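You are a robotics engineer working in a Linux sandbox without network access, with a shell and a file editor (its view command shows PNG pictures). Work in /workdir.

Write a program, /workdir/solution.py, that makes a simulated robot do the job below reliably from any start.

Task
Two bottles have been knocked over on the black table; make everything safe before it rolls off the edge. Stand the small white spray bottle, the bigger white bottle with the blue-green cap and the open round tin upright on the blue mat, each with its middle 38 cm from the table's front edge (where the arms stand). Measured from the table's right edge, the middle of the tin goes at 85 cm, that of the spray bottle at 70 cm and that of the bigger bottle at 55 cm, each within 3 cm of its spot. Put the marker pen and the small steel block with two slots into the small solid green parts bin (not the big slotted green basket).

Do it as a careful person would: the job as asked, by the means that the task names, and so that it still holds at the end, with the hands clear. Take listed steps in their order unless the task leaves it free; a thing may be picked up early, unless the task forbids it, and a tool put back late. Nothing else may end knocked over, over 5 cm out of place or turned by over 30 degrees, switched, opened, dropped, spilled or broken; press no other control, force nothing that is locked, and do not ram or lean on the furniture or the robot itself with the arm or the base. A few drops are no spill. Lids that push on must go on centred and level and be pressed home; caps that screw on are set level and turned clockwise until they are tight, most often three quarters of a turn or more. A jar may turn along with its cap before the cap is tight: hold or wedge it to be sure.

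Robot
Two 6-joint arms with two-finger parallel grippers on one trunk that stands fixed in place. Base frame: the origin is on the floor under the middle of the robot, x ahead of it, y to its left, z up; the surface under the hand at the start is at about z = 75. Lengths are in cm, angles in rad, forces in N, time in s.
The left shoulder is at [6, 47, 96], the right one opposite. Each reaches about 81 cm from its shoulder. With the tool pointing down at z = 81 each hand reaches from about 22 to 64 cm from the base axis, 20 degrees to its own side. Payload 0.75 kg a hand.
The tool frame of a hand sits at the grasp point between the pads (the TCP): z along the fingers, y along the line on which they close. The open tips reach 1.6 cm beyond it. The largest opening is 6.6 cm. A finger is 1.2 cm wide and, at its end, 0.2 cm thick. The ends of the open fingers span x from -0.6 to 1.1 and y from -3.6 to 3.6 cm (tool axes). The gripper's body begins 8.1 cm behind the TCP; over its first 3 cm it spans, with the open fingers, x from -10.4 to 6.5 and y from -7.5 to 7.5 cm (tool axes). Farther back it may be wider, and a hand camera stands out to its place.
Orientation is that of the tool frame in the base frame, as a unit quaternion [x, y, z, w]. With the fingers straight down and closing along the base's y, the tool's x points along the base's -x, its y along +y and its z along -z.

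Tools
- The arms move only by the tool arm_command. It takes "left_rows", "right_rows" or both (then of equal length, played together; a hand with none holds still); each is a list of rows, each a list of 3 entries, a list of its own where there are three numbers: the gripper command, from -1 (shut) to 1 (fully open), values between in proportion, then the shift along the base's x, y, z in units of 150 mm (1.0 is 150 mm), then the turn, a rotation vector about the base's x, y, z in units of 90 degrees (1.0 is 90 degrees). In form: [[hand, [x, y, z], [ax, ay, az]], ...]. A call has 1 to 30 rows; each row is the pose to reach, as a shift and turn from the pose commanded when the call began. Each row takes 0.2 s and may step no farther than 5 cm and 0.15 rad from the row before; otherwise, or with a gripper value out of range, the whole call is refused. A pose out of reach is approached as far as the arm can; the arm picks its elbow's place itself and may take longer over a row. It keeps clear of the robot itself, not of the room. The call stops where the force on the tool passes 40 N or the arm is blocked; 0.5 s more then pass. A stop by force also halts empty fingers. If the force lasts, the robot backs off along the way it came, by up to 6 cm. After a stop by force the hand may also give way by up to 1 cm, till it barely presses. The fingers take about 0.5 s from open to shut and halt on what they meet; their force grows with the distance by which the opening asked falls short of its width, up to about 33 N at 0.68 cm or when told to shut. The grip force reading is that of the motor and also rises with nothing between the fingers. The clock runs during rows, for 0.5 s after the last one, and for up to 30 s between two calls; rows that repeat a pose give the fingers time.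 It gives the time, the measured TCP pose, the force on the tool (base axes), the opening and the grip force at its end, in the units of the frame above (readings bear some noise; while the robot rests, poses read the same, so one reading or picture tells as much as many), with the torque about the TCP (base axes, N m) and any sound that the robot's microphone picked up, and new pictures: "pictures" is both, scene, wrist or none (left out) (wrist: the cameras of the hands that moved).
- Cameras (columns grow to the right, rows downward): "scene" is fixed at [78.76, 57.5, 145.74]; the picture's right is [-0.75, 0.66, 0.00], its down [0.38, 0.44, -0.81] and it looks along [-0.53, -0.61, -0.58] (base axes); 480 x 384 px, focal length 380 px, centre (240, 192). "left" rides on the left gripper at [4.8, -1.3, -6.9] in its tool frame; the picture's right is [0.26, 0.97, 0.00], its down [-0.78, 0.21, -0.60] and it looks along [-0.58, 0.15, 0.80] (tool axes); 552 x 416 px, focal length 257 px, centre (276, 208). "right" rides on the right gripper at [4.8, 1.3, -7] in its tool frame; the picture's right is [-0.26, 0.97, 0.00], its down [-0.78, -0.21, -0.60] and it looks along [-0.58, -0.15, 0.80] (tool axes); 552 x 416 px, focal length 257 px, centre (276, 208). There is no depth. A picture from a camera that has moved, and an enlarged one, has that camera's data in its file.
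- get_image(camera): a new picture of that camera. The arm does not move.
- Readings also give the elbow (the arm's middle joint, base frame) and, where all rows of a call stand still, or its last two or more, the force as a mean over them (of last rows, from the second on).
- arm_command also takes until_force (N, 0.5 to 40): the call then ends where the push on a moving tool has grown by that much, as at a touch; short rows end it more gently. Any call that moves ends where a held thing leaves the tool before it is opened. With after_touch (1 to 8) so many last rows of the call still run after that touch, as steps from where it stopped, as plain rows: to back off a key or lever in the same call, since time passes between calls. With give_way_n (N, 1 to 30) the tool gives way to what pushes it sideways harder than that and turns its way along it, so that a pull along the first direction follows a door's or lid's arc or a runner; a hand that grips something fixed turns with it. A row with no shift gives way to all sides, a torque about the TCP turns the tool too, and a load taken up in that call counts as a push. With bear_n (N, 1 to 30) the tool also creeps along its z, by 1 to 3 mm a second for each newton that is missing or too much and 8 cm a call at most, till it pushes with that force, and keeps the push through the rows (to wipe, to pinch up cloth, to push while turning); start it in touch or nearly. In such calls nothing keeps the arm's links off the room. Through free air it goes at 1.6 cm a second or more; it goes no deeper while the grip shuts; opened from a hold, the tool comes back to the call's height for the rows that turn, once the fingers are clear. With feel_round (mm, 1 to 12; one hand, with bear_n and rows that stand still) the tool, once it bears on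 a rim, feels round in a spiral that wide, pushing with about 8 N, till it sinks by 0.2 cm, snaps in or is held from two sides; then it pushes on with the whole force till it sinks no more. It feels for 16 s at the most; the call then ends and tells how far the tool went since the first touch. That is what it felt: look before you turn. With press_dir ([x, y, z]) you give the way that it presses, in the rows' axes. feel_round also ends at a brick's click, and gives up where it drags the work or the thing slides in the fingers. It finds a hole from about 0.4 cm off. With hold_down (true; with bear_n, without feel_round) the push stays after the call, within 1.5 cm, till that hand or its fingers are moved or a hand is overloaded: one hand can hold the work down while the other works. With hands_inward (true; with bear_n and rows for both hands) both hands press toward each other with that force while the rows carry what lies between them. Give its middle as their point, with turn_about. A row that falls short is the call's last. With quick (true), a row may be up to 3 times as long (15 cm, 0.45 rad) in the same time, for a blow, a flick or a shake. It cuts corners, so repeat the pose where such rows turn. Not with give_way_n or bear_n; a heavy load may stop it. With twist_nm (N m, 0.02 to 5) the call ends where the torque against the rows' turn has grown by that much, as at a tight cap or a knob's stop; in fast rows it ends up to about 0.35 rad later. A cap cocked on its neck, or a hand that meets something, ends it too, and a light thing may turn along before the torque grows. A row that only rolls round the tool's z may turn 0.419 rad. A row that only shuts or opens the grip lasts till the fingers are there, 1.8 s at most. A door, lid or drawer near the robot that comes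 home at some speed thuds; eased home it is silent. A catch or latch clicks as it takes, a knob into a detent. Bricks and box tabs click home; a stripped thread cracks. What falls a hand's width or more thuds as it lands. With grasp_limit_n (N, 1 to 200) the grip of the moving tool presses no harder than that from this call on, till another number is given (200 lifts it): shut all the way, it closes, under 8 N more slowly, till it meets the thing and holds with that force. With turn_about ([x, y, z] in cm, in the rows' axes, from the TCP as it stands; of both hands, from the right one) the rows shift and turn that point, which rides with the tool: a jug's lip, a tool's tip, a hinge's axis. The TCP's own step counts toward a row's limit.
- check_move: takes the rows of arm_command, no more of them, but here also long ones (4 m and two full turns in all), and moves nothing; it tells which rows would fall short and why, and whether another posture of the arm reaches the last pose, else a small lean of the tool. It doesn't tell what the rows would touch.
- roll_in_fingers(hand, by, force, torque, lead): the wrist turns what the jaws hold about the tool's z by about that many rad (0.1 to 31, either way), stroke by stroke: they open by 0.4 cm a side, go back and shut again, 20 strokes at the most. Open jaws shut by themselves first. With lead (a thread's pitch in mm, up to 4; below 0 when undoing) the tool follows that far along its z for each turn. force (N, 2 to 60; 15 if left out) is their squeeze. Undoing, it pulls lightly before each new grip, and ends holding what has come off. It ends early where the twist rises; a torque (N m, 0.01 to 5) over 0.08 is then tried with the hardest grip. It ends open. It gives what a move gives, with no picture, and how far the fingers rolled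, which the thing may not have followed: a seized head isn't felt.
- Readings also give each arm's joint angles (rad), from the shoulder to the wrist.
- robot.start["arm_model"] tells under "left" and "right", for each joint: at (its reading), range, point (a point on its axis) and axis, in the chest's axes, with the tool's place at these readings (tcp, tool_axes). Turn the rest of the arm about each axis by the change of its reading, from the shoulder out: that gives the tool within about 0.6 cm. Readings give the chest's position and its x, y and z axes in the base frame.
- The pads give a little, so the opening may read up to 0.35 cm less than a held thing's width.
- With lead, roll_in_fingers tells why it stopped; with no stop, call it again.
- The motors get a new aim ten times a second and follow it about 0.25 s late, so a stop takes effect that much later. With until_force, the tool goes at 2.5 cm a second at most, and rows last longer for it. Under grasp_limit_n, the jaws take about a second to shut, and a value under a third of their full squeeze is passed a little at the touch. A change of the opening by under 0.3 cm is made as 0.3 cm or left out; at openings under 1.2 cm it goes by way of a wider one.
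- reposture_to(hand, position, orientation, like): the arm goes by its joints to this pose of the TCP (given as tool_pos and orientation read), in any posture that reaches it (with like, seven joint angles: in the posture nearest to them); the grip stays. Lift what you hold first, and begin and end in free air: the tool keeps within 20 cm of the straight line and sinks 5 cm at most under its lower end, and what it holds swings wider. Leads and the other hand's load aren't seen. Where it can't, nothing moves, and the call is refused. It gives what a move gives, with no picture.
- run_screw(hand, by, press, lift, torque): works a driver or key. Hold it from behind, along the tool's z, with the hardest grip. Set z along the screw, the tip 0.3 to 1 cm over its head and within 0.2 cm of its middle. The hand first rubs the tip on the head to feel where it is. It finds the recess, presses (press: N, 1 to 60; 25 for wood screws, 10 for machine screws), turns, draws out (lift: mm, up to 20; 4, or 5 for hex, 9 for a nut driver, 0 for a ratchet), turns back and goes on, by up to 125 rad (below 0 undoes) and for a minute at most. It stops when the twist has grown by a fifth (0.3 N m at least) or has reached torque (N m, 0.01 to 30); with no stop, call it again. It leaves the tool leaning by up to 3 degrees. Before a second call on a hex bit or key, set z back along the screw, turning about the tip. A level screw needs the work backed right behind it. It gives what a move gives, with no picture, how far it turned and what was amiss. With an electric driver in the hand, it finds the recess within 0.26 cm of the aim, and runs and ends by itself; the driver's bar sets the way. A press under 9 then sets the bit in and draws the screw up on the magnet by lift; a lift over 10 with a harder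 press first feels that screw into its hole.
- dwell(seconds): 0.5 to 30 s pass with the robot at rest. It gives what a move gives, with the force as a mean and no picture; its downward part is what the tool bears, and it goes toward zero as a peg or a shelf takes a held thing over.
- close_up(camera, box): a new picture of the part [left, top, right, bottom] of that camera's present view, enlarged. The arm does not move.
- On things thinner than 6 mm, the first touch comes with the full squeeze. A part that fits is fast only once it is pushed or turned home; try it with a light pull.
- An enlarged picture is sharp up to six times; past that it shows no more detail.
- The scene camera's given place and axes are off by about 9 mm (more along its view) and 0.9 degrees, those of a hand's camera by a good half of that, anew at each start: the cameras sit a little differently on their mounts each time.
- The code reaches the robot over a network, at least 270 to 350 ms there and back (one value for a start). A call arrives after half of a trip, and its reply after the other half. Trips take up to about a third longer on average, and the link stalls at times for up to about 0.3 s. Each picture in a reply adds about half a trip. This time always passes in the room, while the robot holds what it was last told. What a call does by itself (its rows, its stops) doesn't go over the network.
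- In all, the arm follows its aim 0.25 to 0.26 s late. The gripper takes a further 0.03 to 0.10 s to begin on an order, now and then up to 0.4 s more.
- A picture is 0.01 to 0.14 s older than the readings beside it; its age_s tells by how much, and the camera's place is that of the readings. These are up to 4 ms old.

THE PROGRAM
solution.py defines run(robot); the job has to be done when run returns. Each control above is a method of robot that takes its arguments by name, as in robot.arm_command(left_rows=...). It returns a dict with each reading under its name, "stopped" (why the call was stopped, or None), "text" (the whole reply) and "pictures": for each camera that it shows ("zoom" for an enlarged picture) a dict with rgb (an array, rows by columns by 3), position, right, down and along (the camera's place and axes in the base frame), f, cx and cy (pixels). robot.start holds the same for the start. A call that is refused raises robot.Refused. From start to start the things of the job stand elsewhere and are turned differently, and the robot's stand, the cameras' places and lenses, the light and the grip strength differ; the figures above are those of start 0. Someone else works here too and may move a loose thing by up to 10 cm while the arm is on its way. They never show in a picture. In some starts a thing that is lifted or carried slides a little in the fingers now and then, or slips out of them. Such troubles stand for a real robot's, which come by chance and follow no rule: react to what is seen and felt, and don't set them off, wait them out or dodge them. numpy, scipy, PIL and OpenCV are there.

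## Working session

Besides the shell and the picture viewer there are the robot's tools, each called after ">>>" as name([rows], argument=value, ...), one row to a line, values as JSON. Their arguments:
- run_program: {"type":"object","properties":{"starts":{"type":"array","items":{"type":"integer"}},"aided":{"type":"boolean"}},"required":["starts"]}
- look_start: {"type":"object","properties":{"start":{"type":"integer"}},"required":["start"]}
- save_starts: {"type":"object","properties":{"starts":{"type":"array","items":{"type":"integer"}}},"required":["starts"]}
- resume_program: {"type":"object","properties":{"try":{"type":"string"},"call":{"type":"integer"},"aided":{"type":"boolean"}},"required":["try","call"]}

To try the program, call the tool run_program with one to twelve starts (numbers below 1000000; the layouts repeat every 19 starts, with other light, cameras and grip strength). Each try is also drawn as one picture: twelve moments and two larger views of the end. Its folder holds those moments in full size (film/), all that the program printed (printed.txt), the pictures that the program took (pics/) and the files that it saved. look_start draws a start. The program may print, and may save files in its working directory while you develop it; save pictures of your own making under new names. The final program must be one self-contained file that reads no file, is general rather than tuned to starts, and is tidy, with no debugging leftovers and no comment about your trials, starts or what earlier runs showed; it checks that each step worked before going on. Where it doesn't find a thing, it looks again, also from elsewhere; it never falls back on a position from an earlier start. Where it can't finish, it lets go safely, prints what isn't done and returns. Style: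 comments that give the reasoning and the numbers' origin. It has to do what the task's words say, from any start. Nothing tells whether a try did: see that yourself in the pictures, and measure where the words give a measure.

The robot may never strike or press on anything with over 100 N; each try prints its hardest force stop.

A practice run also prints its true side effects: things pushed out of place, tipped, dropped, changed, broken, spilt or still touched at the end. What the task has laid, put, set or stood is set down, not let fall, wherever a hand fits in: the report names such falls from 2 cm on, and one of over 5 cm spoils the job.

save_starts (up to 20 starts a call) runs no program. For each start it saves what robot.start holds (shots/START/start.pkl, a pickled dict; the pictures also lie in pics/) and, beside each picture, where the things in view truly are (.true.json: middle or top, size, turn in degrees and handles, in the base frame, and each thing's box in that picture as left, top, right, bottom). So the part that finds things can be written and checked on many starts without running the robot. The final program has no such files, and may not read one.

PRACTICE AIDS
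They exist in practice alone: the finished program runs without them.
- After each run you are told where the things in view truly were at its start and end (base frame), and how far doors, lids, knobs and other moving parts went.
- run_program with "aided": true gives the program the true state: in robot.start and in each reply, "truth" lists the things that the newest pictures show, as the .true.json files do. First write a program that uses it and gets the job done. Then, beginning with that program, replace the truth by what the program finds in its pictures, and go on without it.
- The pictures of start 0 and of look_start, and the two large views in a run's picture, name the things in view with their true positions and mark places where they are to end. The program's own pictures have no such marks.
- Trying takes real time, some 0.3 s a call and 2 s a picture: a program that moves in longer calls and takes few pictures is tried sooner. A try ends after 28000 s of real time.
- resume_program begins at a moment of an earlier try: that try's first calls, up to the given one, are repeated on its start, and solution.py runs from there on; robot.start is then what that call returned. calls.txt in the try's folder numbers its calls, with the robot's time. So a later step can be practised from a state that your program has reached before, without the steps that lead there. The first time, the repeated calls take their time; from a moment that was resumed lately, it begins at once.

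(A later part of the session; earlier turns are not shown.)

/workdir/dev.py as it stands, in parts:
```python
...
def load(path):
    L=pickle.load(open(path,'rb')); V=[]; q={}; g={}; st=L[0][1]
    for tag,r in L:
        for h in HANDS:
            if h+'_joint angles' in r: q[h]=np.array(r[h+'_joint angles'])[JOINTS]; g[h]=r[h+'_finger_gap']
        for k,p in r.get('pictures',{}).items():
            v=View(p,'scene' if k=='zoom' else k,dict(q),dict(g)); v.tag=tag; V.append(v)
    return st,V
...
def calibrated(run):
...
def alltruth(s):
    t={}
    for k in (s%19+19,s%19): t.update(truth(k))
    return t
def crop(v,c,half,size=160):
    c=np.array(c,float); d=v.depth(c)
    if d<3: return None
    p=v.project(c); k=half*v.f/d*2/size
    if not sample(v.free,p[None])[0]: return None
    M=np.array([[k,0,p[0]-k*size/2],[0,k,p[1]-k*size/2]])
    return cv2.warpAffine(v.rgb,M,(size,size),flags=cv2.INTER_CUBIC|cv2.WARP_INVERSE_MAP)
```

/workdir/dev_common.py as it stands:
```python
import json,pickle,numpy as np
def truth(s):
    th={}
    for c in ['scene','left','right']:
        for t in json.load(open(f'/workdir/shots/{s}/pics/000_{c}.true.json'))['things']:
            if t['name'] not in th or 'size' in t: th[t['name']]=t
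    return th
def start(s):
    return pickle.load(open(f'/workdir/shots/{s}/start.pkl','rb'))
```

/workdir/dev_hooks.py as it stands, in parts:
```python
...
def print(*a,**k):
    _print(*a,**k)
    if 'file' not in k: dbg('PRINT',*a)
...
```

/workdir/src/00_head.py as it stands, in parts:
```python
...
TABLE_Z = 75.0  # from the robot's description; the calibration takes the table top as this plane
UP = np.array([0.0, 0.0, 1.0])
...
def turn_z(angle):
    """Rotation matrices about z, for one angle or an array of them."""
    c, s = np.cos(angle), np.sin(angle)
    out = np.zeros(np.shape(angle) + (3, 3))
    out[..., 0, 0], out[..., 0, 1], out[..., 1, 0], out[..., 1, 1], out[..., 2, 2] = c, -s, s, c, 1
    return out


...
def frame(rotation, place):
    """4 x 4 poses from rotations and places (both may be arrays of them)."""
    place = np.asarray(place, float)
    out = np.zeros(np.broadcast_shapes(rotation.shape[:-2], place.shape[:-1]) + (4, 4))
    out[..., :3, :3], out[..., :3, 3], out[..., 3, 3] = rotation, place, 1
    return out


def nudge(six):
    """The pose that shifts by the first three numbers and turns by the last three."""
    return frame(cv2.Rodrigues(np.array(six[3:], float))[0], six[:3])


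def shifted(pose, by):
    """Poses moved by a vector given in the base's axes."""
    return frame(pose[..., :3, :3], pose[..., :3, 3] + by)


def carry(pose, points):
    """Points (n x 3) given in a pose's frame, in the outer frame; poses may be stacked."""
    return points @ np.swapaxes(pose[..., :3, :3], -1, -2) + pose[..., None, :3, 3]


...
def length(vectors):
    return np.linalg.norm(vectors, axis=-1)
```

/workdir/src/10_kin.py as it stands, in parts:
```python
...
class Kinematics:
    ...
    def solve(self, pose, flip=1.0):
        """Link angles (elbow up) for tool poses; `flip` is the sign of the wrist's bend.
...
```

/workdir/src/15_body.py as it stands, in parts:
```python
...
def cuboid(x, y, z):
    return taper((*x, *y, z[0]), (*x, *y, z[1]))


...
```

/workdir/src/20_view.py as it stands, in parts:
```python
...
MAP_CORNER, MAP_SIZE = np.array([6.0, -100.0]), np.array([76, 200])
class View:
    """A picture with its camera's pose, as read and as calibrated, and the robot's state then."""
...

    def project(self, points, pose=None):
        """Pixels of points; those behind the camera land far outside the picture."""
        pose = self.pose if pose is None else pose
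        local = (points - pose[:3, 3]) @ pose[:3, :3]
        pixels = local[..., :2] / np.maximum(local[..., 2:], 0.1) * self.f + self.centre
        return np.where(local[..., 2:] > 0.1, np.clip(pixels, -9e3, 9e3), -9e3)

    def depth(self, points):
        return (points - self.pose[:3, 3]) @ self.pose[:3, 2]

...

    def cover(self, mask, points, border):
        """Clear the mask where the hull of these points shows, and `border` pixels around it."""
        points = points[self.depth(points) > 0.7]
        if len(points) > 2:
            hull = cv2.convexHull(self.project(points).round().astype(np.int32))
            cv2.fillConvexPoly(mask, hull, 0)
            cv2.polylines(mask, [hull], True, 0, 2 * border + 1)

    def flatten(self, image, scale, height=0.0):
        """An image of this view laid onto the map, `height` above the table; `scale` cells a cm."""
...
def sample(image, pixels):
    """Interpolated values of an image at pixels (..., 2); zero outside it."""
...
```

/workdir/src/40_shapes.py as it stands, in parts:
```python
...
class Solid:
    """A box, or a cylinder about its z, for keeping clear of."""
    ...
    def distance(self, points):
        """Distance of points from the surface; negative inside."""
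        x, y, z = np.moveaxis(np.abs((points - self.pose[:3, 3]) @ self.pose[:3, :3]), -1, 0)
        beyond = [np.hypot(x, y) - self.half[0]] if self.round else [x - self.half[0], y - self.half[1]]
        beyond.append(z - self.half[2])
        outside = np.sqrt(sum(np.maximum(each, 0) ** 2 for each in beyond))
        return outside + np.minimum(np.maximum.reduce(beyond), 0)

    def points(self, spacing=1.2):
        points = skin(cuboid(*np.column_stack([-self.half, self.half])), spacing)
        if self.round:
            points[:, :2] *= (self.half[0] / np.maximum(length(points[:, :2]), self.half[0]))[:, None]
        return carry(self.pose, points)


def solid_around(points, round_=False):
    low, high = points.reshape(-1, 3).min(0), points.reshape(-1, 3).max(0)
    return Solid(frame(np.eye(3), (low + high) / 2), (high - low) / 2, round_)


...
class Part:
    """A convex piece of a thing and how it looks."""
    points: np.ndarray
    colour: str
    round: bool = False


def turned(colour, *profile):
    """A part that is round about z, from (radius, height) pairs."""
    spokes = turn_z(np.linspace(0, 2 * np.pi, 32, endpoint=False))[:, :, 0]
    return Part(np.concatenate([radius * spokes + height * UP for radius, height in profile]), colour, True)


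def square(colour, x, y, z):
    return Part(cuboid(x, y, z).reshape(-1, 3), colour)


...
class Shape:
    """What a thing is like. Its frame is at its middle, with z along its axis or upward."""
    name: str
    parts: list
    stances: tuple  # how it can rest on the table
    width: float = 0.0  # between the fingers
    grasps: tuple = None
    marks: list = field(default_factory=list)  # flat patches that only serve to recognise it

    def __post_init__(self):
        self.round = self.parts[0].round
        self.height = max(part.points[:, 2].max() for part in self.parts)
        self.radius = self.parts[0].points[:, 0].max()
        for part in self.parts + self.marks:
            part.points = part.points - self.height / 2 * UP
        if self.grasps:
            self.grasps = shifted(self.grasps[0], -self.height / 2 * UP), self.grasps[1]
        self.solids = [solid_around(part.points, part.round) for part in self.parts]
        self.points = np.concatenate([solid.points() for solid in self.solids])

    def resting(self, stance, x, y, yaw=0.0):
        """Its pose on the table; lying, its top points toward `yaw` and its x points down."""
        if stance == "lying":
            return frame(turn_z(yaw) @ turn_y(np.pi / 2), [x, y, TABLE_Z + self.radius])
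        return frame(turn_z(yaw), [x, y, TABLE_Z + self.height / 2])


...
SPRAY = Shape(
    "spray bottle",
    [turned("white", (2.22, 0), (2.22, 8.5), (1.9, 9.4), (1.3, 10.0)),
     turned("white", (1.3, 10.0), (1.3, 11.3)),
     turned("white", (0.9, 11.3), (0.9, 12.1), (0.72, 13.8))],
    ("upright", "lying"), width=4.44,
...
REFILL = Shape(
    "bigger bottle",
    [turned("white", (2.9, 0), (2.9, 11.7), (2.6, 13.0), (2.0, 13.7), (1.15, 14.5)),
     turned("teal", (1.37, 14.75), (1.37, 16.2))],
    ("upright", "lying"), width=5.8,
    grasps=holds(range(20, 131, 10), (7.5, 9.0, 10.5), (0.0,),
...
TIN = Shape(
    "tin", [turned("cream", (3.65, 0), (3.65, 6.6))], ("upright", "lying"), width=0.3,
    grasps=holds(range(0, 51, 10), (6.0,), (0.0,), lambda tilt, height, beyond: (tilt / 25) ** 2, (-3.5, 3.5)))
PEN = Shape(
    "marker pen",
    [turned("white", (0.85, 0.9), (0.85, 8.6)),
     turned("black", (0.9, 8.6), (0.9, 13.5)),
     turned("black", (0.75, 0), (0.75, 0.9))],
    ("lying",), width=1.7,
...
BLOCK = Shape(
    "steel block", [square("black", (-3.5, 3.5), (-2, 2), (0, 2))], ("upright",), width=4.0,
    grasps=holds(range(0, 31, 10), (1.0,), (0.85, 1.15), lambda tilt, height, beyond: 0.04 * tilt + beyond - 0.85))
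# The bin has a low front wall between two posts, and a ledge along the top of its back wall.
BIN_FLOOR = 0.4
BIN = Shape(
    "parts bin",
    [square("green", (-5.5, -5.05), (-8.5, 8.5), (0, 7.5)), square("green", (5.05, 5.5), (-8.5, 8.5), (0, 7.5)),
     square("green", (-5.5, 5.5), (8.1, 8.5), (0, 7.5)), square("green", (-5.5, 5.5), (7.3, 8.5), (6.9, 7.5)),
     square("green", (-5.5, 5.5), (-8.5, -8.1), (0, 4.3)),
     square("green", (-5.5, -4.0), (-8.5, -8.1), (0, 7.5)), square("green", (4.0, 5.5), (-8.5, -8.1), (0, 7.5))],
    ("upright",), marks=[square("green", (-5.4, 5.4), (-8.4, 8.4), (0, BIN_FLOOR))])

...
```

View /workdir/view/s.png

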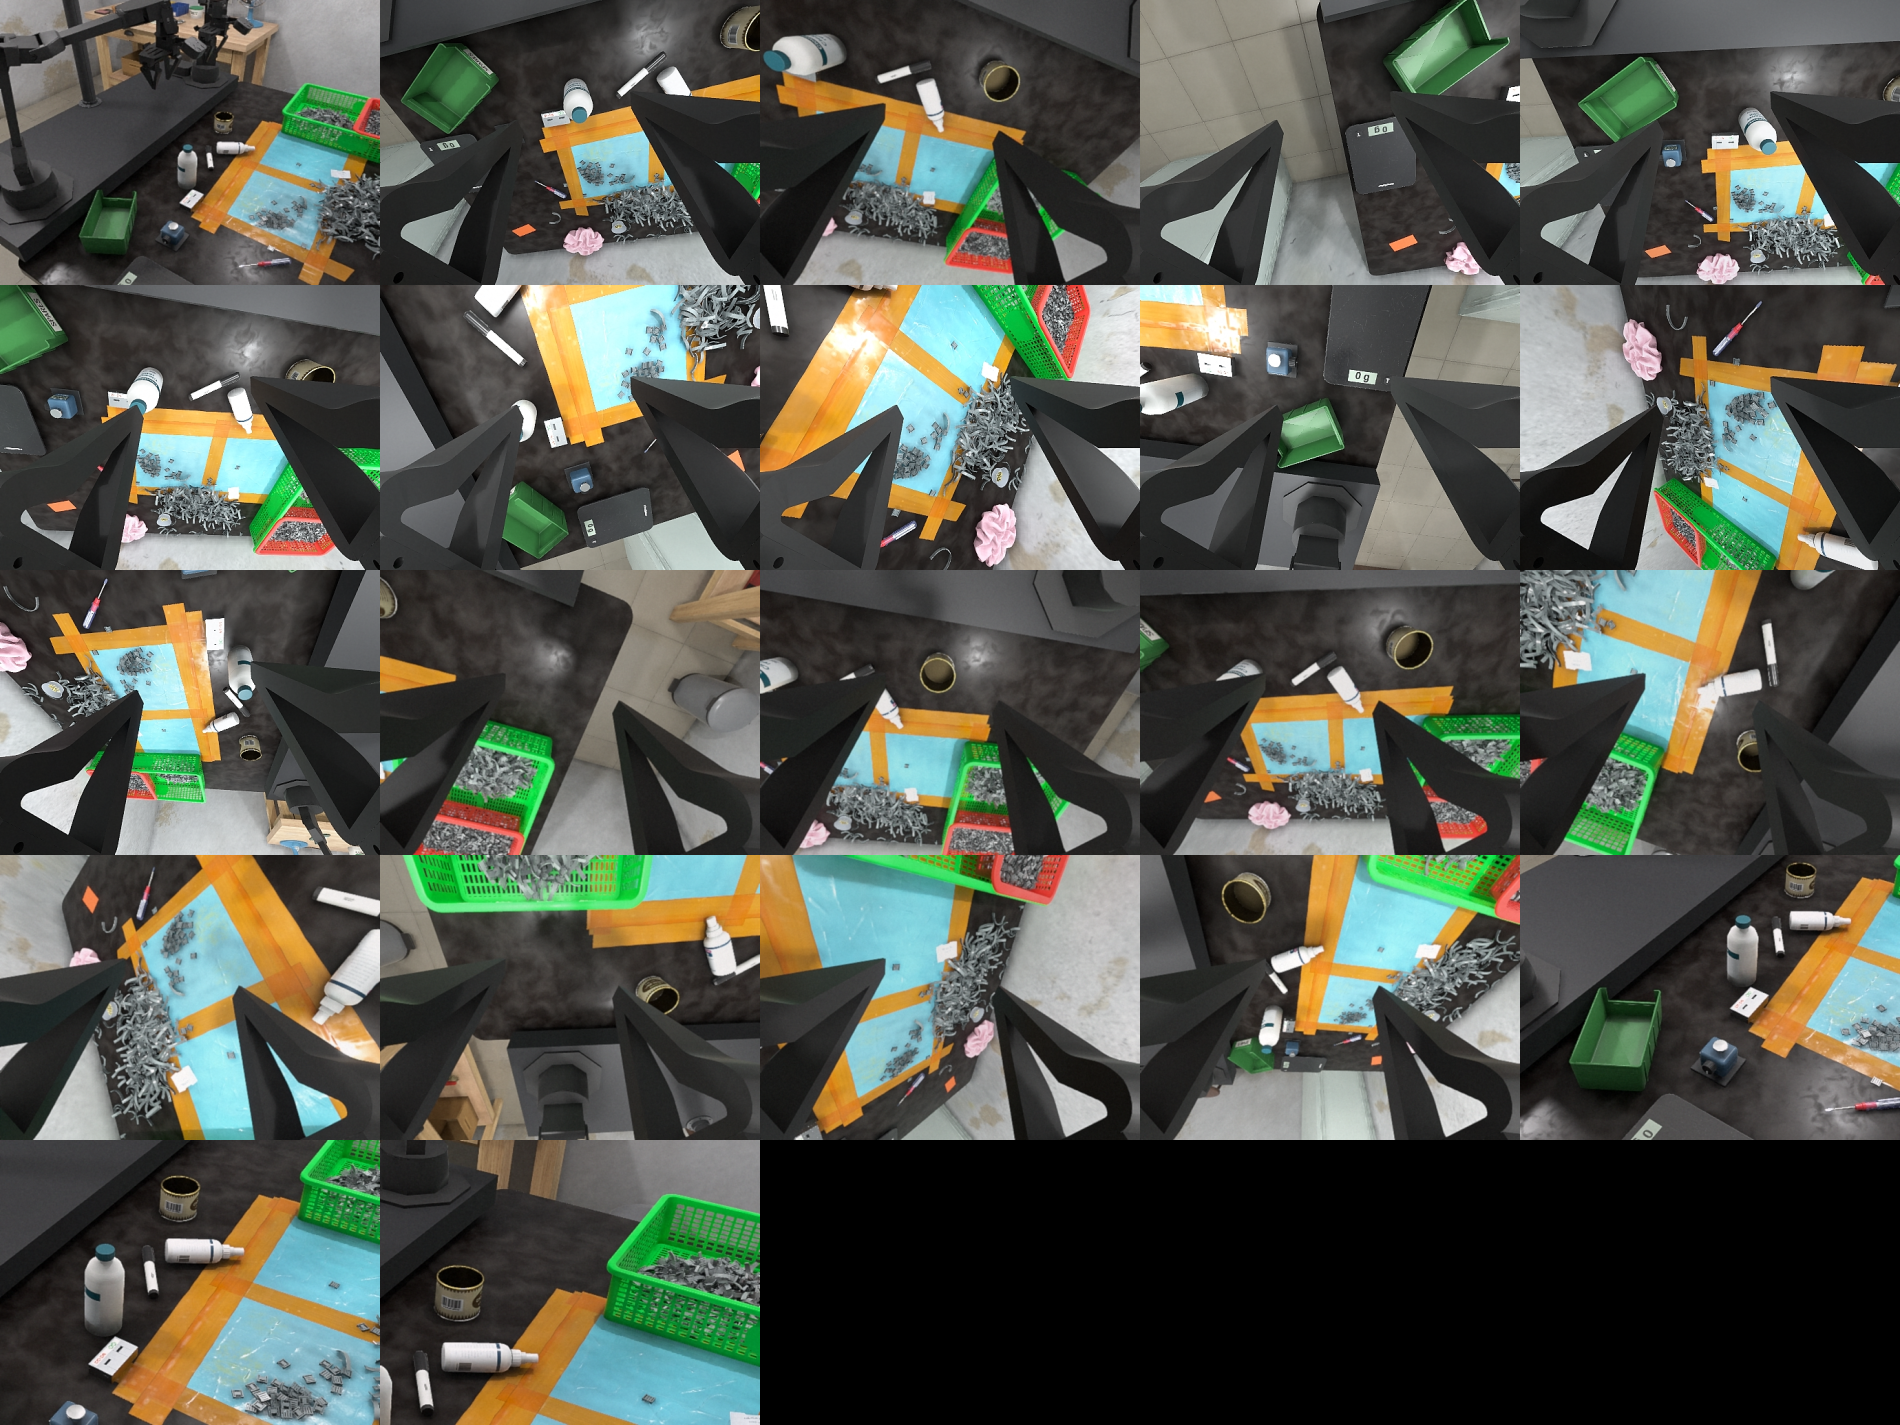

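View /workdir/view/s2.png

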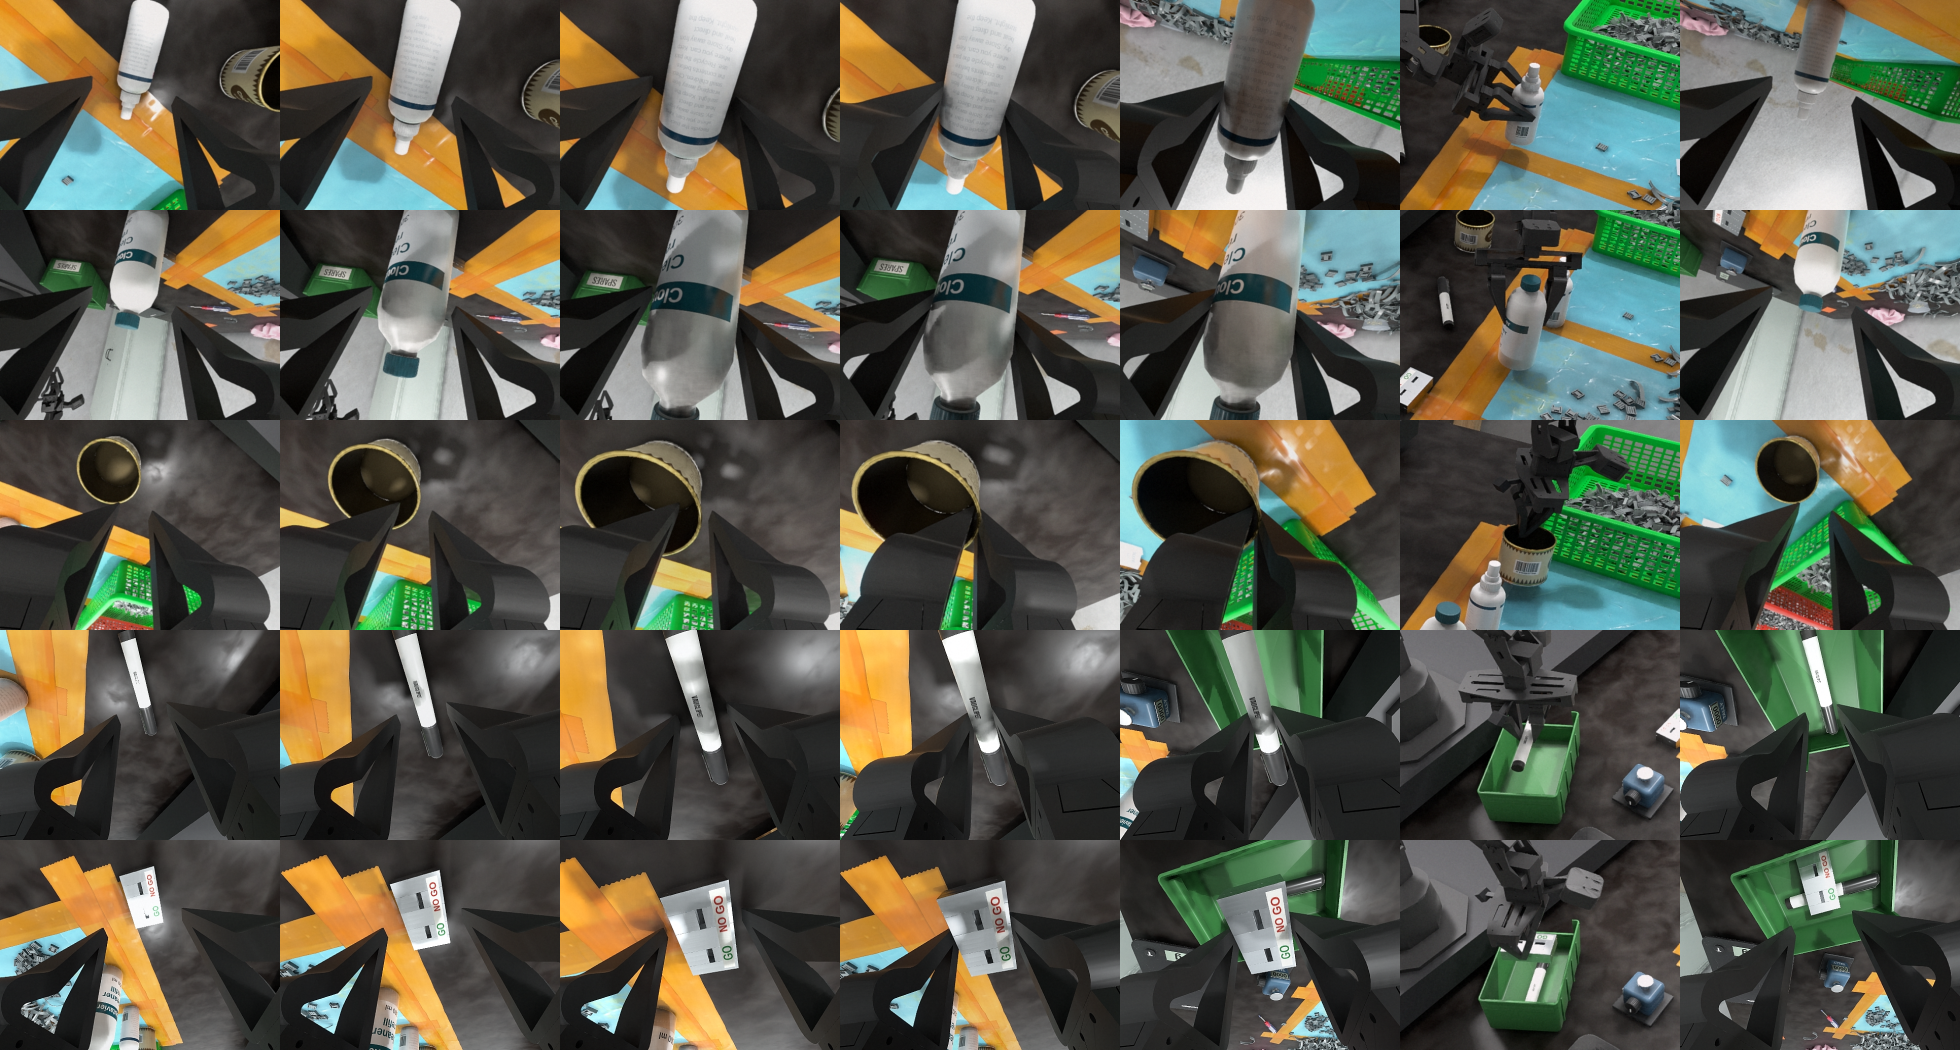

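```bash
cd /workdir && cat > t8.py <<'E'
from dev import *
st,V,C=calibrated('009_start3')
L=pickle.load(open('runs/009_start3/log.pkl','rb'))
T=alltruth(3)
for k in ('gauge block','green spare bin','marker pen'): print(T[k])
print([k for k in T])
def ortho(v,P,ex,ey,half,s=40):
    g=np.stack(np.meshgrid(np.arange(-half[0],half[0],1/s),np.arange(-half[1],half[1],1/s)),-1)
    pts=P[:3,3]+g[...,:1]*(P[:3,:3]@ex)+g[...,1:]*(P[:3,:3]@ey)
    im=sample(v.rgb,v.project(pts)).copy()
    for k in range(-8,9):
        c=(255,0,0) if k==0 else (255,255,0)
        x=int((k+half[0])*s); y=int((k+half[1])*s)
        cv2.line(im,(x,0),(x,12),c,1); cv2.line(im,(0,y),(12,y),c,1)
    return im
e=T['gauge block']; P=frame(turn_z(np.radians(e['yaw'])),[*e['centre'][:2],77])
ims=[ortho(V[i],P,np.array([1,0,0]),np.array([0,1,0]),(6,4)) for i in (50,51,19)]
e=T['green spare bin']; P=frame(turn_z(np.radians(e['yaw'])),[*e['centre'][:2],75])@frame(np.eye(3),[0,-8.5,3])
ims2=[ortho(V[i],P,np.array([1,0,0]),np.array([0,0,-1]),(6,4)) for i in (29,31,5)]
cv2.imwrite('view/s.png',np.vstack([np.hstack(ims),np.hstack(ims2)])[:,:,::-1])
E
python t8.py
```

```text
{'name': 'gauge block', 'centre': [39.8, -19.7, 76.0], 'size': [7.0, 4.0, 2.0], 'yaw': -91.0, 'tilt': 0, 'foot_top_z': [75.0, 77.0], 'box': [234, 157, 276, 186]}
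{'name': 'green spare bin', 'centre': [27.0, -40.2, 78.7], 'size': [11.0, 17.0, 7.5], 'yaw': -151.0, 'tilt': 0, 'foot_top_z': [75.0, 82.5], 'handles': [[23.0, -33.0, 78.7]], 'box': [31, 63, 173, 195]}
{'name': 'marker pen', 'centre': [33.8, 2.4, 75.9], 'size': [13.5, 2.0, 1.8], 'yaw': 124.0, 'tilt': 0, 'foot_top_z': [75.0, 76.8], 'box': [341, 75, 417, 144]}
['white spray bottle', 'blue mat', 'refill bottle', 'cream tin', 'gauge block', 'green spare bin', 'marker pen', 'refill cap', 'spray head', 'spray button', 'counter key', 'tally counter', 'reset knob']
```

View /workdir/view/s.png

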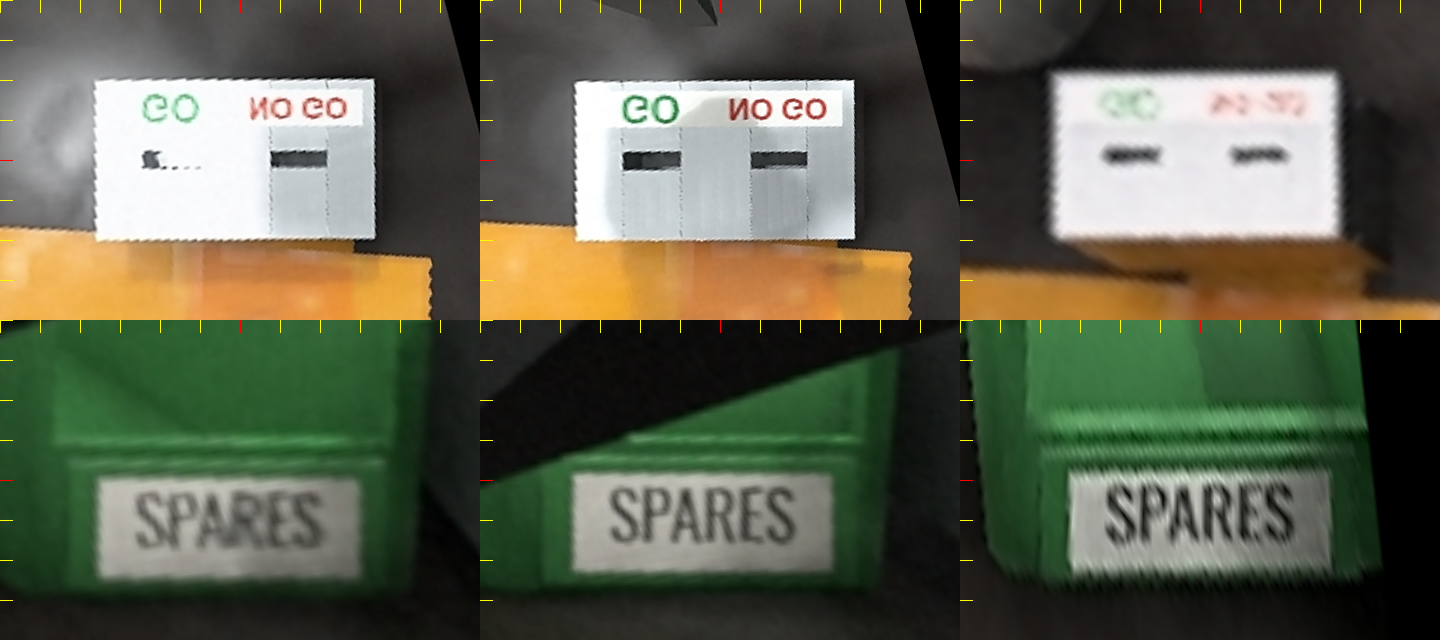

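```bash
cd /workdir && python - <<'E'
import re
s=open('src/40_shapes.py').read()
s=s.replace('''    def points(self, spacing=1.2):''','''    def hides(self, eye, points):
        """Which points lie behind it, or behind the box around it, as seen from `eye`."""
        start, ends = (eye - self.pose[:3, 3]) @ self.pose[:3, :3], (points - self.pose[:3, 3]) @ self.pose[:3, :3]
        shares = (np.array([[-self.half], [self.half]]) - start) / (ends - start + 1e-9)
        enter, leave = shares.min(0).max(-1), shares.max(0).min(-1)
        return (enter < leave) & (enter < 1) & (leave > 0)

    def points(self, spacing=1.2):''')
s=s.replace('''    """A convex piece of a thing and how it looks."""
    points: np.ndarray
    colour: str
    round: bool = False
''','''    """A convex piece of a thing and its colour; None if its edges show too faintly to be of use."""
    points: np.ndarray
    colour: str
    round: bool = False
    facing: np.ndarray = None  # for a flat patch, the side from which it is seen
''')
s=s.replace('''def turned(colour, *profile):''','''def turned(colour, *profile, facing=None):''')
s=s.replace('''for radius, height in profile]), colour, True)''','''for radius, height in profile]), colour, True, facing)''')
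s=s.replace('''def square(colour, x, y, z):
    return Part(cuboid(x, y, z).reshape(-1, 3), colour)''','''def square(colour, x, y, z, facing=None):
    return Part(cuboid(x, y, z).reshape(-1, 3), colour, False, facing)''')
s=s.replace('''    marks: list = field(default_factory=list)  # flat patches that only serve to recognise it
''','''    marks: list = field(default_factory=list)  # parts that only serve to recognise it
''')
s=s.replace('''        self.solids = [solid_around(part.points, part.round) for part in self.parts]
''','''        self.visible = [part for part in self.parts + self.marks if part.colour]
        self.solids = [solid_around(part.points, part.round) for part in self.parts]
''')
s=s.replace('''lambda tilt, height, beyond: (tilt / 25) ** 2, (-3.5, 3.5)))''','''lambda tilt, height, beyond: (tilt / 25) ** 2, (-3.5, 3.5)),
    marks=[turned("black", (3.35, 6.6), facing=UP)])  # its dark opening''')
s=s.replace('''[square("black", (-3.5, 3.5), (-2, 2), (0, 2))]''','''[square(None, (-3.5, 3.5), (-2, 2), (0, 2))]''')
s=s.replace('''lambda tilt, height, beyond: 0.04 * tilt + beyond - 0.85))''','''lambda tilt, height, beyond: 0.04 * tilt + beyond - 0.85),
    marks=[square("white", (-3.5, 3.5), (-2, 2), (2, 2), UP),  # its bright top and the two slots
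           square("black", (-2.3, -0.9), (-0.2, 0.2), (2, 2), UP), square("black", (0.9, 2.3), (-0.2, 0.2), (2, 2), UP)])''')
s=s.replace('''    ("upright",), marks=[square("green", (-5.4, 5.4), (-8.4, 8.4), (0, BIN_FLOOR))])''','''    ("upright",),
    marks=[square("green", (-5.4, 5.4), (-8.4, 8.4), (0, BIN_FLOOR)),  # its floor and its label
           square("white", (-3.25, 3.25), (-8.5, -8.5), (0.65, 3.1), np.array([0, -1, 0]))])''')
open('src/40_shapes.py','w').write(s)
s=open('src/20_view.py').read()
s=s.replace('''    def project(self, points, pose=None):''','''    @functools.cached_property
    def logs(self):
        """The colours in logarithms, where light and exposure only add a constant, less the cast."""
        logs = np.log(cv2.GaussianBlur(self.rgb.astype(np.float32), (0, 0), 0.7) + 12)
        # Table, plate and fingers are dark and grey and fill much of any picture: they give the cast.
        few = logs[::4, ::4].reshape(-1, 3)
        few = few[(few.max(1) < np.quantile(few.max(1), 0.4)) & (np.ptp(few, axis=1) < 0.4)]
        cast = np.median(few - few.mean(1, keepdims=True), axis=0) if len(few) else 0
        # Where the sensor is saturated, it shows no cast.
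        return logs - cast * ramp(logs.min(2, keepdims=True), 5.55, 5.3)

    def project(self, points, pose=None):''',1)
s=s.replace('''    def cover(self, mask''','''    def shows(self, points):
        """Which points are in the picture and not behind the robot."""
        return sample(self.free, self.project(points).round()) > 0

    def cover(self, mask''',1)
open('src/20_view.py','w').write(s)
s=open('src/00_head.py').read()
s=s.replace('''    return np.linalg.norm(vectors, axis=-1)
''','''    return np.linalg.norm(vectors, axis=-1)


def ramp(value, zero, one):
    return np.clip((value - zero) / (one - zero), 0, 1)
''')
open('src/00_head.py','w').write(s)
E
rm src/45_colour.py
cat > src/45_fit.py <<'E'
# ------------------------------------------------------------------------ recognising the things
def looks(colour, logs):
    """For log colours: a tone that steps down at the edges of a thing of this colour, and their likeness to it.

    The limits lie midway between the colours as they were measured on pictures of the things.
    """
    red, green, blue = np.moveaxis(logs, -1, 0)
    least, most = np.minimum(np.minimum(red, green), blue), np.maximum(np.maximum(red, green), blue)
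    if colour == "white":
        return least - 1.5 * (most - least), ramp(least, 4.0, 4.7) * ramp(most - least, 0.36, 0.2)
    if colour == "black":
        return -most, ramp(most, 5.2, 4.7)
    if colour == "teal":
        excess = np.minimum(green, blue) - red
        return 2 * excess, ramp(excess, 0.1, 0.3) * ramp(green - blue, 0.25, 0.1)
    if colour == "cream":
        excess = np.minimum(red, green) - blue
        return 2 * excess + most / 2, ramp(excess, 0.06, 0.16) * ramp(red - green, 0.3, 0.18) * ramp(green - red, 0.25, 0.12)
    excess = green - np.maximum(red, blue) if colour == "green" else blue - np.maximum(red, green) - 0.08
    return 3 * excess, ramp(excess, 0.06, 0.2)


class Contour:
    """The convex outline of a part in a view."""

    def __init__(self, view, part, points):
        self.part, self.depth = part, view.depth(points).mean()
        pixels = view.project(points)
        order = cv2.convexHull(pixels.astype(np.float32), returnPoints=False)[:, 0]
        self.pixels = pixels[order]
        sides = np.roll(self.pixels, -1, 0) - self.pixels
        self.normals = sides[:, ::-1] * [1, -1] / (length(sides)[:, None] + 1e-9)
        # A sample every half centimetre, or every fourth pixel if that is more.
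        gone = np.append(0, np.cumsum(length(sides)))
        count = min(int(gone[-1] / max(0.5 * view.f / self.depth, 4)) + 1, 200)
        places = np.interp((np.arange(count) + 0.5) / count * gone[-1], gone, np.arange(len(gone)))
        side, share = np.divmod(places, 1)
        side = side.astype(int) % len(order)
        first, second = points[order[side]], points[np.roll(order, -1)[side]]
        self.samples, self.outward = first + share[:, None] * (second - first), self.normals[side]

    def contains(self, pixels):
        return (pixels @ self.normals.T < np.sum(self.pixels * self.normals, 1)).all(1)


def outline(view, shape, pose, screens):
    """For each colour of a thing, points on the edges that this view would show, and their outward normals."""
    eye, contours, edges = view.pose[:3, 3], [], {}
    for part in shape.visible:
        points = carry(pose, part.points)
        points = points[view.depth(points) > 1]
        if len(points) > 2 and (part.facing is None
                                or pose[:3, :3] @ part.facing @ (eye - points[0]) > 0.25 * length(eye - points[0])):
            contours.append(Contour(view, part, points))
    for own in contours:
        pixels, keep = view.project(own.samples), view.shows(own.samples)
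        for other in contours:
            if other is own or own.part.facing is not None or other.part.facing is not None:
                continue
            if other.part.colour == own.part.colour:
                keep &= ~other.contains(pixels + 2.5 * own.outward)
            elif other.depth < own.depth:
                keep &= ~other.contains(pixels - 1.5 * own.outward)
        edges.setdefault(own.part.colour, []).append((own.samples[keep], own.outward[keep]))
    for colour, pieces in edges.items():
        points, normals = (np.concatenate(each) for each in zip(*pieces))
        keep = np.ones(len(points), bool)
        for solid in screens if len(points) else ():
            keep &= ~solid.hides(eye, points)
        if keep.any():
            yield colour, points[keep], normals[keep]


def edge_evidence(view, colour, points, normals, reach):
    """Offsets up to `reach` across an outline, and how much the picture has an edge of this colour there."""
    offsets = np.linspace(-reach, reach, 2 * int(min(10 * reach, 10)) + 3)
    scale = view.f / view.depth(points)
    # Each edge is felt by one probe inside and one outside, a blur's width from it.
    across = offsets * scale[:, None] + np.array([[[-1]], [[1]]]) * (1.2 + 0.02 * scale[:, None])
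    probes = view.project(points)[:, None] + across[..., None] * normals[:, None]
    logs = sample(view.logs, probes)
    tone, likeness = looks(colour, logs)
    step, contrast = np.maximum(tone[0] - tone[1], 0), length(logs[0] - logs[1])
    # Shade and reflections can spoil a thing's colour, so any sharp edge counts in part.
    evidence = 0.6 * likeness[0] * step ** 2 / (step ** 2 + 0.3 ** 2) + 0.4 * contrast ** 2 / (contrast ** 2 + 0.3 ** 2)
    return offsets, evidence * (sample(view.free, probes.round()) > 0).all(0)


@dataclass
class Sighting:
    pose: np.ndarray
    score: float  # the share of the outline that the pictures bear out
    seen: int  # the number of samples that this rests on


ON_TABLE = np.array([2, 2, 1e-4, 1e-5, 1e-5, 0.5])  # a resting thing can only shift and turn about the vertical


def fit_outline(shape, pose, views, screens=(), reaches=(1.2, 0.8, 0.5, 0.3), axes=None, spread=ON_TABLE):
    """Move a thing's model till its outline lies on the edges in the pictures.

    It shifts along and turns about `axes` (upright at its middle if None), held back by `spread`.
    """
    axes = frame(np.eye(3), pose[:3, 3]) if axes is None else axes
    gone = np.zeros(6)
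    for reach in reaches:
        normal, slope = np.diag(spread ** -2.0), -gone / spread ** 2
        moved = axes @ nudge(gone) @ np.linalg.inv(axes) @ pose
        for view in views:
            for colour, points, normals in outline(view, shape, moved, screens):
                offsets, evidence = edge_evidence(view, colour, points, normals, reach)
                near = evidence * np.exp(-0.4 * (offsets / reach) ** 2)
                peak = np.maximum(near - 0.9 * near.max(1, keepdims=True), 0) * (
                    np.abs(np.arange(len(offsets)) - near.argmax(1)[:, None]) < 3)
                miss = peak @ offsets / (peak.sum(1) + 1e-9)
                # The way in which a point has to move to cross the edge in the picture.
                local = (points - view.pose[:3, 3]) @ view.pose[:3, :3]
                way = np.column_stack([normals, -np.sum(normals * local[:, :2], 1) / local[:, 2]]) @ view.pose[:3, :3].T
                way, lever = way @ axes[:3, :3], (points - axes[:3, 3]) @ axes[:3, :3] - gone[:3]
                change = np.hstack([way, np.cross(lever, way)])
                weight = near.max(1) ** 2 / (miss ** 2 + (0.5 * reach) ** 2)
                normal += change.T @ (weight[:, None] * change)
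                slope += change.T @ (weight * miss)
        gone += np.linalg.solve(normal, slope)
    return judge(shape, axes @ nudge(gone) @ np.linalg.inv(axes) @ pose, views, screens)


def judge(shape, pose, views, screens=(), reach=0.25):
    """How well the pictures bear out a thing at this pose."""
    best = [edge_evidence(view, *edge, reach)[1].max(1) for view in views for edge in outline(view, shape, pose, screens)]
    best = np.concatenate(best + [[]])
    return Sighting(pose, best.sum() / (len(best) + 4), len(best))


def colour_map(views, colour, height, scale=2):
    """The share of the views that see this colour at each place, `height` above the table."""
    total, count = 0.0, 0.3
    for view in views:
        free = view.flatten(view.free * 255, scale, height) > 250
        total, count = total + free * looks(colour, view.flatten(view.logs, scale, height))[1], count + free
    return (total / count).astype(np.float32)


def candidates(shape, stance, views, area, count):
    """Poses at which the map has a patch of a thing's colour and size; `area` is a mask of the map."""
    colour = shape.visible[0].colour
    body = solid_around(np.concatenate([part.points for part in shape.visible[:1 if shape is not BIN else None]]),
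                        shape.round)
    home = shape.resting(stance, 0, 0) @ body.pose
    shares = colour_map(views, colour, home[2, 3] - TABLE_Z)
    cells = np.moveaxis(np.indices((49, 49)), 0, -1) / 2 - 12
    cells = np.dstack([cells, np.full((49, 49), home[2, 3])])
    yaws = np.zeros(1) if shape.round and stance == "upright" else np.radians(np.arange(0, 180, 12))
    responses = []
    for yaw in yaws:
        away = Solid(frame(turn_z(yaw) @ home[:3, :3], home[2, 3] * UP), body.half, body.round).distance(cells)
        inside, around = away < 0.01, (away > 0.4) & (away < 1.6)
        responses.append(cv2.filter2D(shares, -1, inside / inside.sum() - around / around.sum()))
    best, which = np.max(responses, 0) * area, np.argmax(responses, 0)
    peaks = np.argwhere((best == ndimage.maximum_filter(best, 9)) & (best > 0.08))
    for peak in sorted(map(tuple, peaks), key=lambda peak: -best[peak])[:count]:
        # The patch does not tell which end is which, except where that makes no difference.
        for yaw in yaws[which[peak]] + np.array([0, np.pi][:1 if len(yaws) == 1 or shape is BLOCK else 2]):
            pose = shape.resting(stance, *(MAP_CORNER + np.array(peak) / 2), yaw)
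            yield shifted(pose, -pose[:3, :3] @ body.pose[:3, 3] * [1, 1, 0])


def search(shape, views, area, screens, count=4):
    """Sightings of a thing within an area, the best first."""
    found = []
    for stance in shape.stances:
        for pose in candidates(shape, stance, views, area, count):
            near = [view for view in views if view.shows(carry(pose, shape.points[::7])).mean() > 0.3]
            near = sorted(near, key=lambda view: view.depth(pose[:3, 3]) / view.f)[:8]
            found.append(fit_outline(shape, pose, near, screens))
    return sorted(found, key=lambda sighting: -sighting.score)


E
cat >> dev.py <<'E'
NAMES={SPRAY:'white spray bottle',REFILL:'refill bottle',TIN:'cream tin',PEN:'marker pen',BLOCK:'gauge block',BIN:'green spare bin'}
def true_pose(shape,t):
    e=t.get(NAMES[shape])
    if e is None: return None
    c=np.array(e['centre']); yaw=np.radians(e['yaw'])
    if shape is PEN: return shape.resting('lying',*c[:2],yaw)
    if shape in(SPRAY,REFILL) and e['tilt']>45:
        top=np.array(t['spray button' if shape is SPRAY else 'refill cap']['centre']); d=top-c; d[2]=0; d/=length(d)
        m=c+d*(1.5 if shape is SPRAY else .2); return shape.resting('lying',*m[:2],np.arctan2(d[1],d[0]))
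    return shape.resting('upright',*c[:2],yaw)
def yaw_of(P): return np.degrees(np.arctan2(*(P[1::-1,0] if P[2,2]>.7 else P[1::-1,2])))
def draw(v,shape,pose,im=None,screens=(),col=(255,0,255)):
    im=v.rgb.copy() if im is None else im
    for c,p,n in outline(v,shape,pose,screens):
        for a,b in zip(v.project(p),n): cv2.line(im,tuple(a.round().astype(int)),tuple((a+3*b).round().astype(int)),col,1)
    return im
RUNS=sorted(os.path.basename(os.path.dirname(f)) for f in glob.glob('/workdir/runs/00[6-9]*/log.pkl')+glob.glob('/workdir/runs/010*/log.pkl'))
def sno(run): return int(run.split('start')[1])
E
cat > t9.py <<'E'
from dev import *
for run in sys.argv[1:] or RUNS:
    st,V,C=calibrated(run); S=[v for v in V if v.tag in('start','survey','zoom')]; T=alltruth(sno(run))
    print(run,len(S)); area=np.ones(MAP_SIZE*2)
    for sh in NAMES:
        t=time.time(); F=search(sh,S,area,[]); P=true_pose(sh,T)
        def d(f): return '%.2f/%d(%s %.1f %.0f)'%(f.score,f.seen,'U' if f.pose[2,2]>.7 else 'L',length((f.pose-P)[:3,3]),(yaw_of(f.pose)-yaw_of(P)+180)%360-180 if not(sh.round and P[2,2]>.7) else 0)
        print('  %-13s %.1fs'%(sh.name,time.time()-t),(F[0].pose-P)[:2,3],' '.join(d(f) for f in F[:4]))
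E
python t9.py 009_start3 010_start19 010_start25
```

```text
009_start3 22
  spray bottle  0.8s [-0.32 -0.06] 0.88/449(L 0.3 0) 0.64/409(L 4.5 -179) 0.42/441(L 27.1 55) 0.40/473(L 31.5 -124)
  bigger bottle 0.4s [-0.29  0.44] 0.78/351(U 0.5 0) 0.38/493(L 5.8 0) 0.38/494(L 7.2 0) 0.37/525(L 27.3 0)
  tin           0.3s [-0.26 -0.04] 0.79/609(U 0.3 0) 0.54/370(L 0.4 0) 0.53/485(L 0.4 0) 0.22/135(L 62.4 0)
  marker pen    0.3s [-0.25 -0.06] 0.74/437(L 0.3 0) 0.60/436(L 4.0 -180) 0.46/377(L 45.5 104) 0.39/356(L 45.9 -77)
  steel block   0.2s [-0.11  0.13] 0.74/339(U 0.2 180) 0.42/361(U 32.9 141) 0.37/338(U 29.3 124) 0.36/289(U 51.3 107)
  parts bin     0.8s [-0.06  0.11] 0.77/1174(U 0.1 1) 0.66/1136(U 0.4 -178) 0.29/1006(U 84.0 -17) 0.28/1125(U 83.8 163)
010_start19 22
  spray bottle  0.8s [-0.55  0.16] 0.91/503(L 0.6 -0) 0.57/516(L 5.0 180) 0.46/460(L 25.3 -114) 0.43/340(U 24.6 -9)
  bigger bottle 0.4s [-1.07 -1.2 ] 0.37/440(U 1.6 0) 0.34/161(L 76.5 0) 0.33/157(L 75.9 0) 0.30/515(L 18.1 0)
  tin           0.3s [-0.56 -0.05] 0.78/644(U 0.6 0) 0.46/409(L 0.9 0) 0.45/447(L 0.9 0) 0.08/77(L 56.9 0)
  marker pen    0.3s [ 46.42 -30.58] 0.51/338(L 55.6 135) 0.50/97(L 45.9 -2) 0.46/80(L 39.2 -2) 0.43/347(L 56.5 -49)
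  steel block   0.2s [-0.41  0.09] 0.77/378(U 0.4 1) 0.47/407(U 21.2 116) 0.37/407(U 24.8 116) 0.32/292(U 42.6 -9)
  parts bin     0.7s [-0.35 -0.08] 0.76/1248(U 0.4 2) 0.70/1286(U 0.3 -178) 0.22/1222(U 3.1 -88) 0.22/1297(U 3.3 93)
010_start25 22
  spray bottle  0.8s [ 0.7  -0.58] 0.90/292(U 0.9 0) 0.45/295(L 49.2 0) 0.40/440(L 31.6 0) 0.36/386(L 18.6 0)
  bigger bottle 0.4s [ 0.22 -0.81] 0.90/527(L 0.8 -1) 0.65/586(L 2.1 179) 0.41/143(L 83.5 45) 0.41/150(L 83.0 -136)
  tin           0.3s [ 0.88 -0.48] 0.79/538(U 1.0 0) 0.46/323(L 1.0 0) 0.46/349(L 1.0 0) 0.29/90(U 82.1 0)
  marker pen    0.3s [-18.72 -35.99] 0.63/157(L 40.6 -80) 0.59/95(L 44.0 -81) 0.54/184(L 39.7 100) 0.53/219(L 37.0 100)
  steel block   0.2s [ 0.41 -0.61] 0.92/340(U 0.7 -1) 0.53/269(U 44.2 -48) 0.48/319(U 13.3 -57) 0.43/210(U 51.5 -119)
  parts bin     0.6s [ 32.88 104.79] 0.44/561(U 109.8 32) 0.38/618(U 109.9 -149) 0.29/697(U 90.0 31) 0.25/719(U 89.9 -149)
```

```bash
cd /workdir && ls src
cat > t10.py <<'E'
from dev import *
rows=[]
for a in sys.argv[1:]:
    run,n=a.split(':'); sh=globals()[n]
    st,V,C=calibrated(run); S=[v for v in V if v.tag in('start','survey','zoom')]; T=alltruth(sno(run)); P=true_pose(sh,T)
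    print(T[NAMES[sh]])
    f=fit_outline(sh,P,S); print(a,f.score,f.seen,(f.pose-P)[:3,3],yaw_of(f.pose)-yaw_of(P))
    ims=[]
    for v in S:
        w=View.__new__(View); w.__dict__=dict(v.__dict__); w.rgb=draw(v,sh,f.pose); c=crop(w,P[:3,3],11,190)
        if c is not None: ims.append(c)
    ims=(ims+[ims[0]*0]*10)[:10]; rows.append(np.hstack(ims))
    m=colour_map(S,sh.visible[0].colour,P[2,3]-75); m=cv2.cvtColor((m*255).astype(np.uint8),cv2.COLOR_GRAY2RGB)
    cv2.circle(m,tuple(((P[:2,3]-MAP_CORNER)*2)[::-1].astype(int)),20,(255,0,0)); m=cv2.resize(m,(800,304)); rows.append(np.pad(m,((0,0),(0,1100),(0,0))))
cv2.imwrite('view/s.png',np.vstack(rows)[:,:,::-1])
E
python t10.py 010_start19:REFILL 010_start19:PEN 010_start25:BIN
```

```text
00_head.py
10_kin.py
15_body.py
20_view.py
30_cal.py
40_shapes.py
45_fit.py
50_arm.py
60_plan.py
70_eyes.py
80_job.py
{'name': 'refill bottle', 'centre': [39.0, -18.2, 82.9], 'size': [5.8, 5.8, 15.8], 'yaw': -90.0, 'tilt': 0, 'foot_top_z': [75.0, 90.8], 'box': [235, 131, 275, 191]}
010_start19:REFILL 0.8359974499422175 651 [-0.41  0.09  0.  ] 7.7605837835605485
{'name': 'marker pen', 'centre': [26.7, -1.7, 75.8], 'size': [13.5, 2.0, 1.8], 'yaw': 93.0, 'tilt': 145, 'foot_top_z': [74.4, 77.2], 'box': [298, 27, 391, 68]}
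010_start19:PEN 0.6558070136354733 736 [-0.03 -0.07  0.  ] -2.0999962798831575
{'name': 'green spare bin', 'centre': [27.2, -44.9, 78.7], 'size': [11.0, 17.0, 7.5], 'yaw': 137.0, 'tilt': 0, 'foot_top_z': [75.0, 82.5], 'handles': [[32.8, -38.9, 78.7]], 'box': [292, 0, 351, 30]}
010_start25:BIN 0.8258429778507858 1321 [-0.2  -0.69  0.  ] -0.33058466935767683
```

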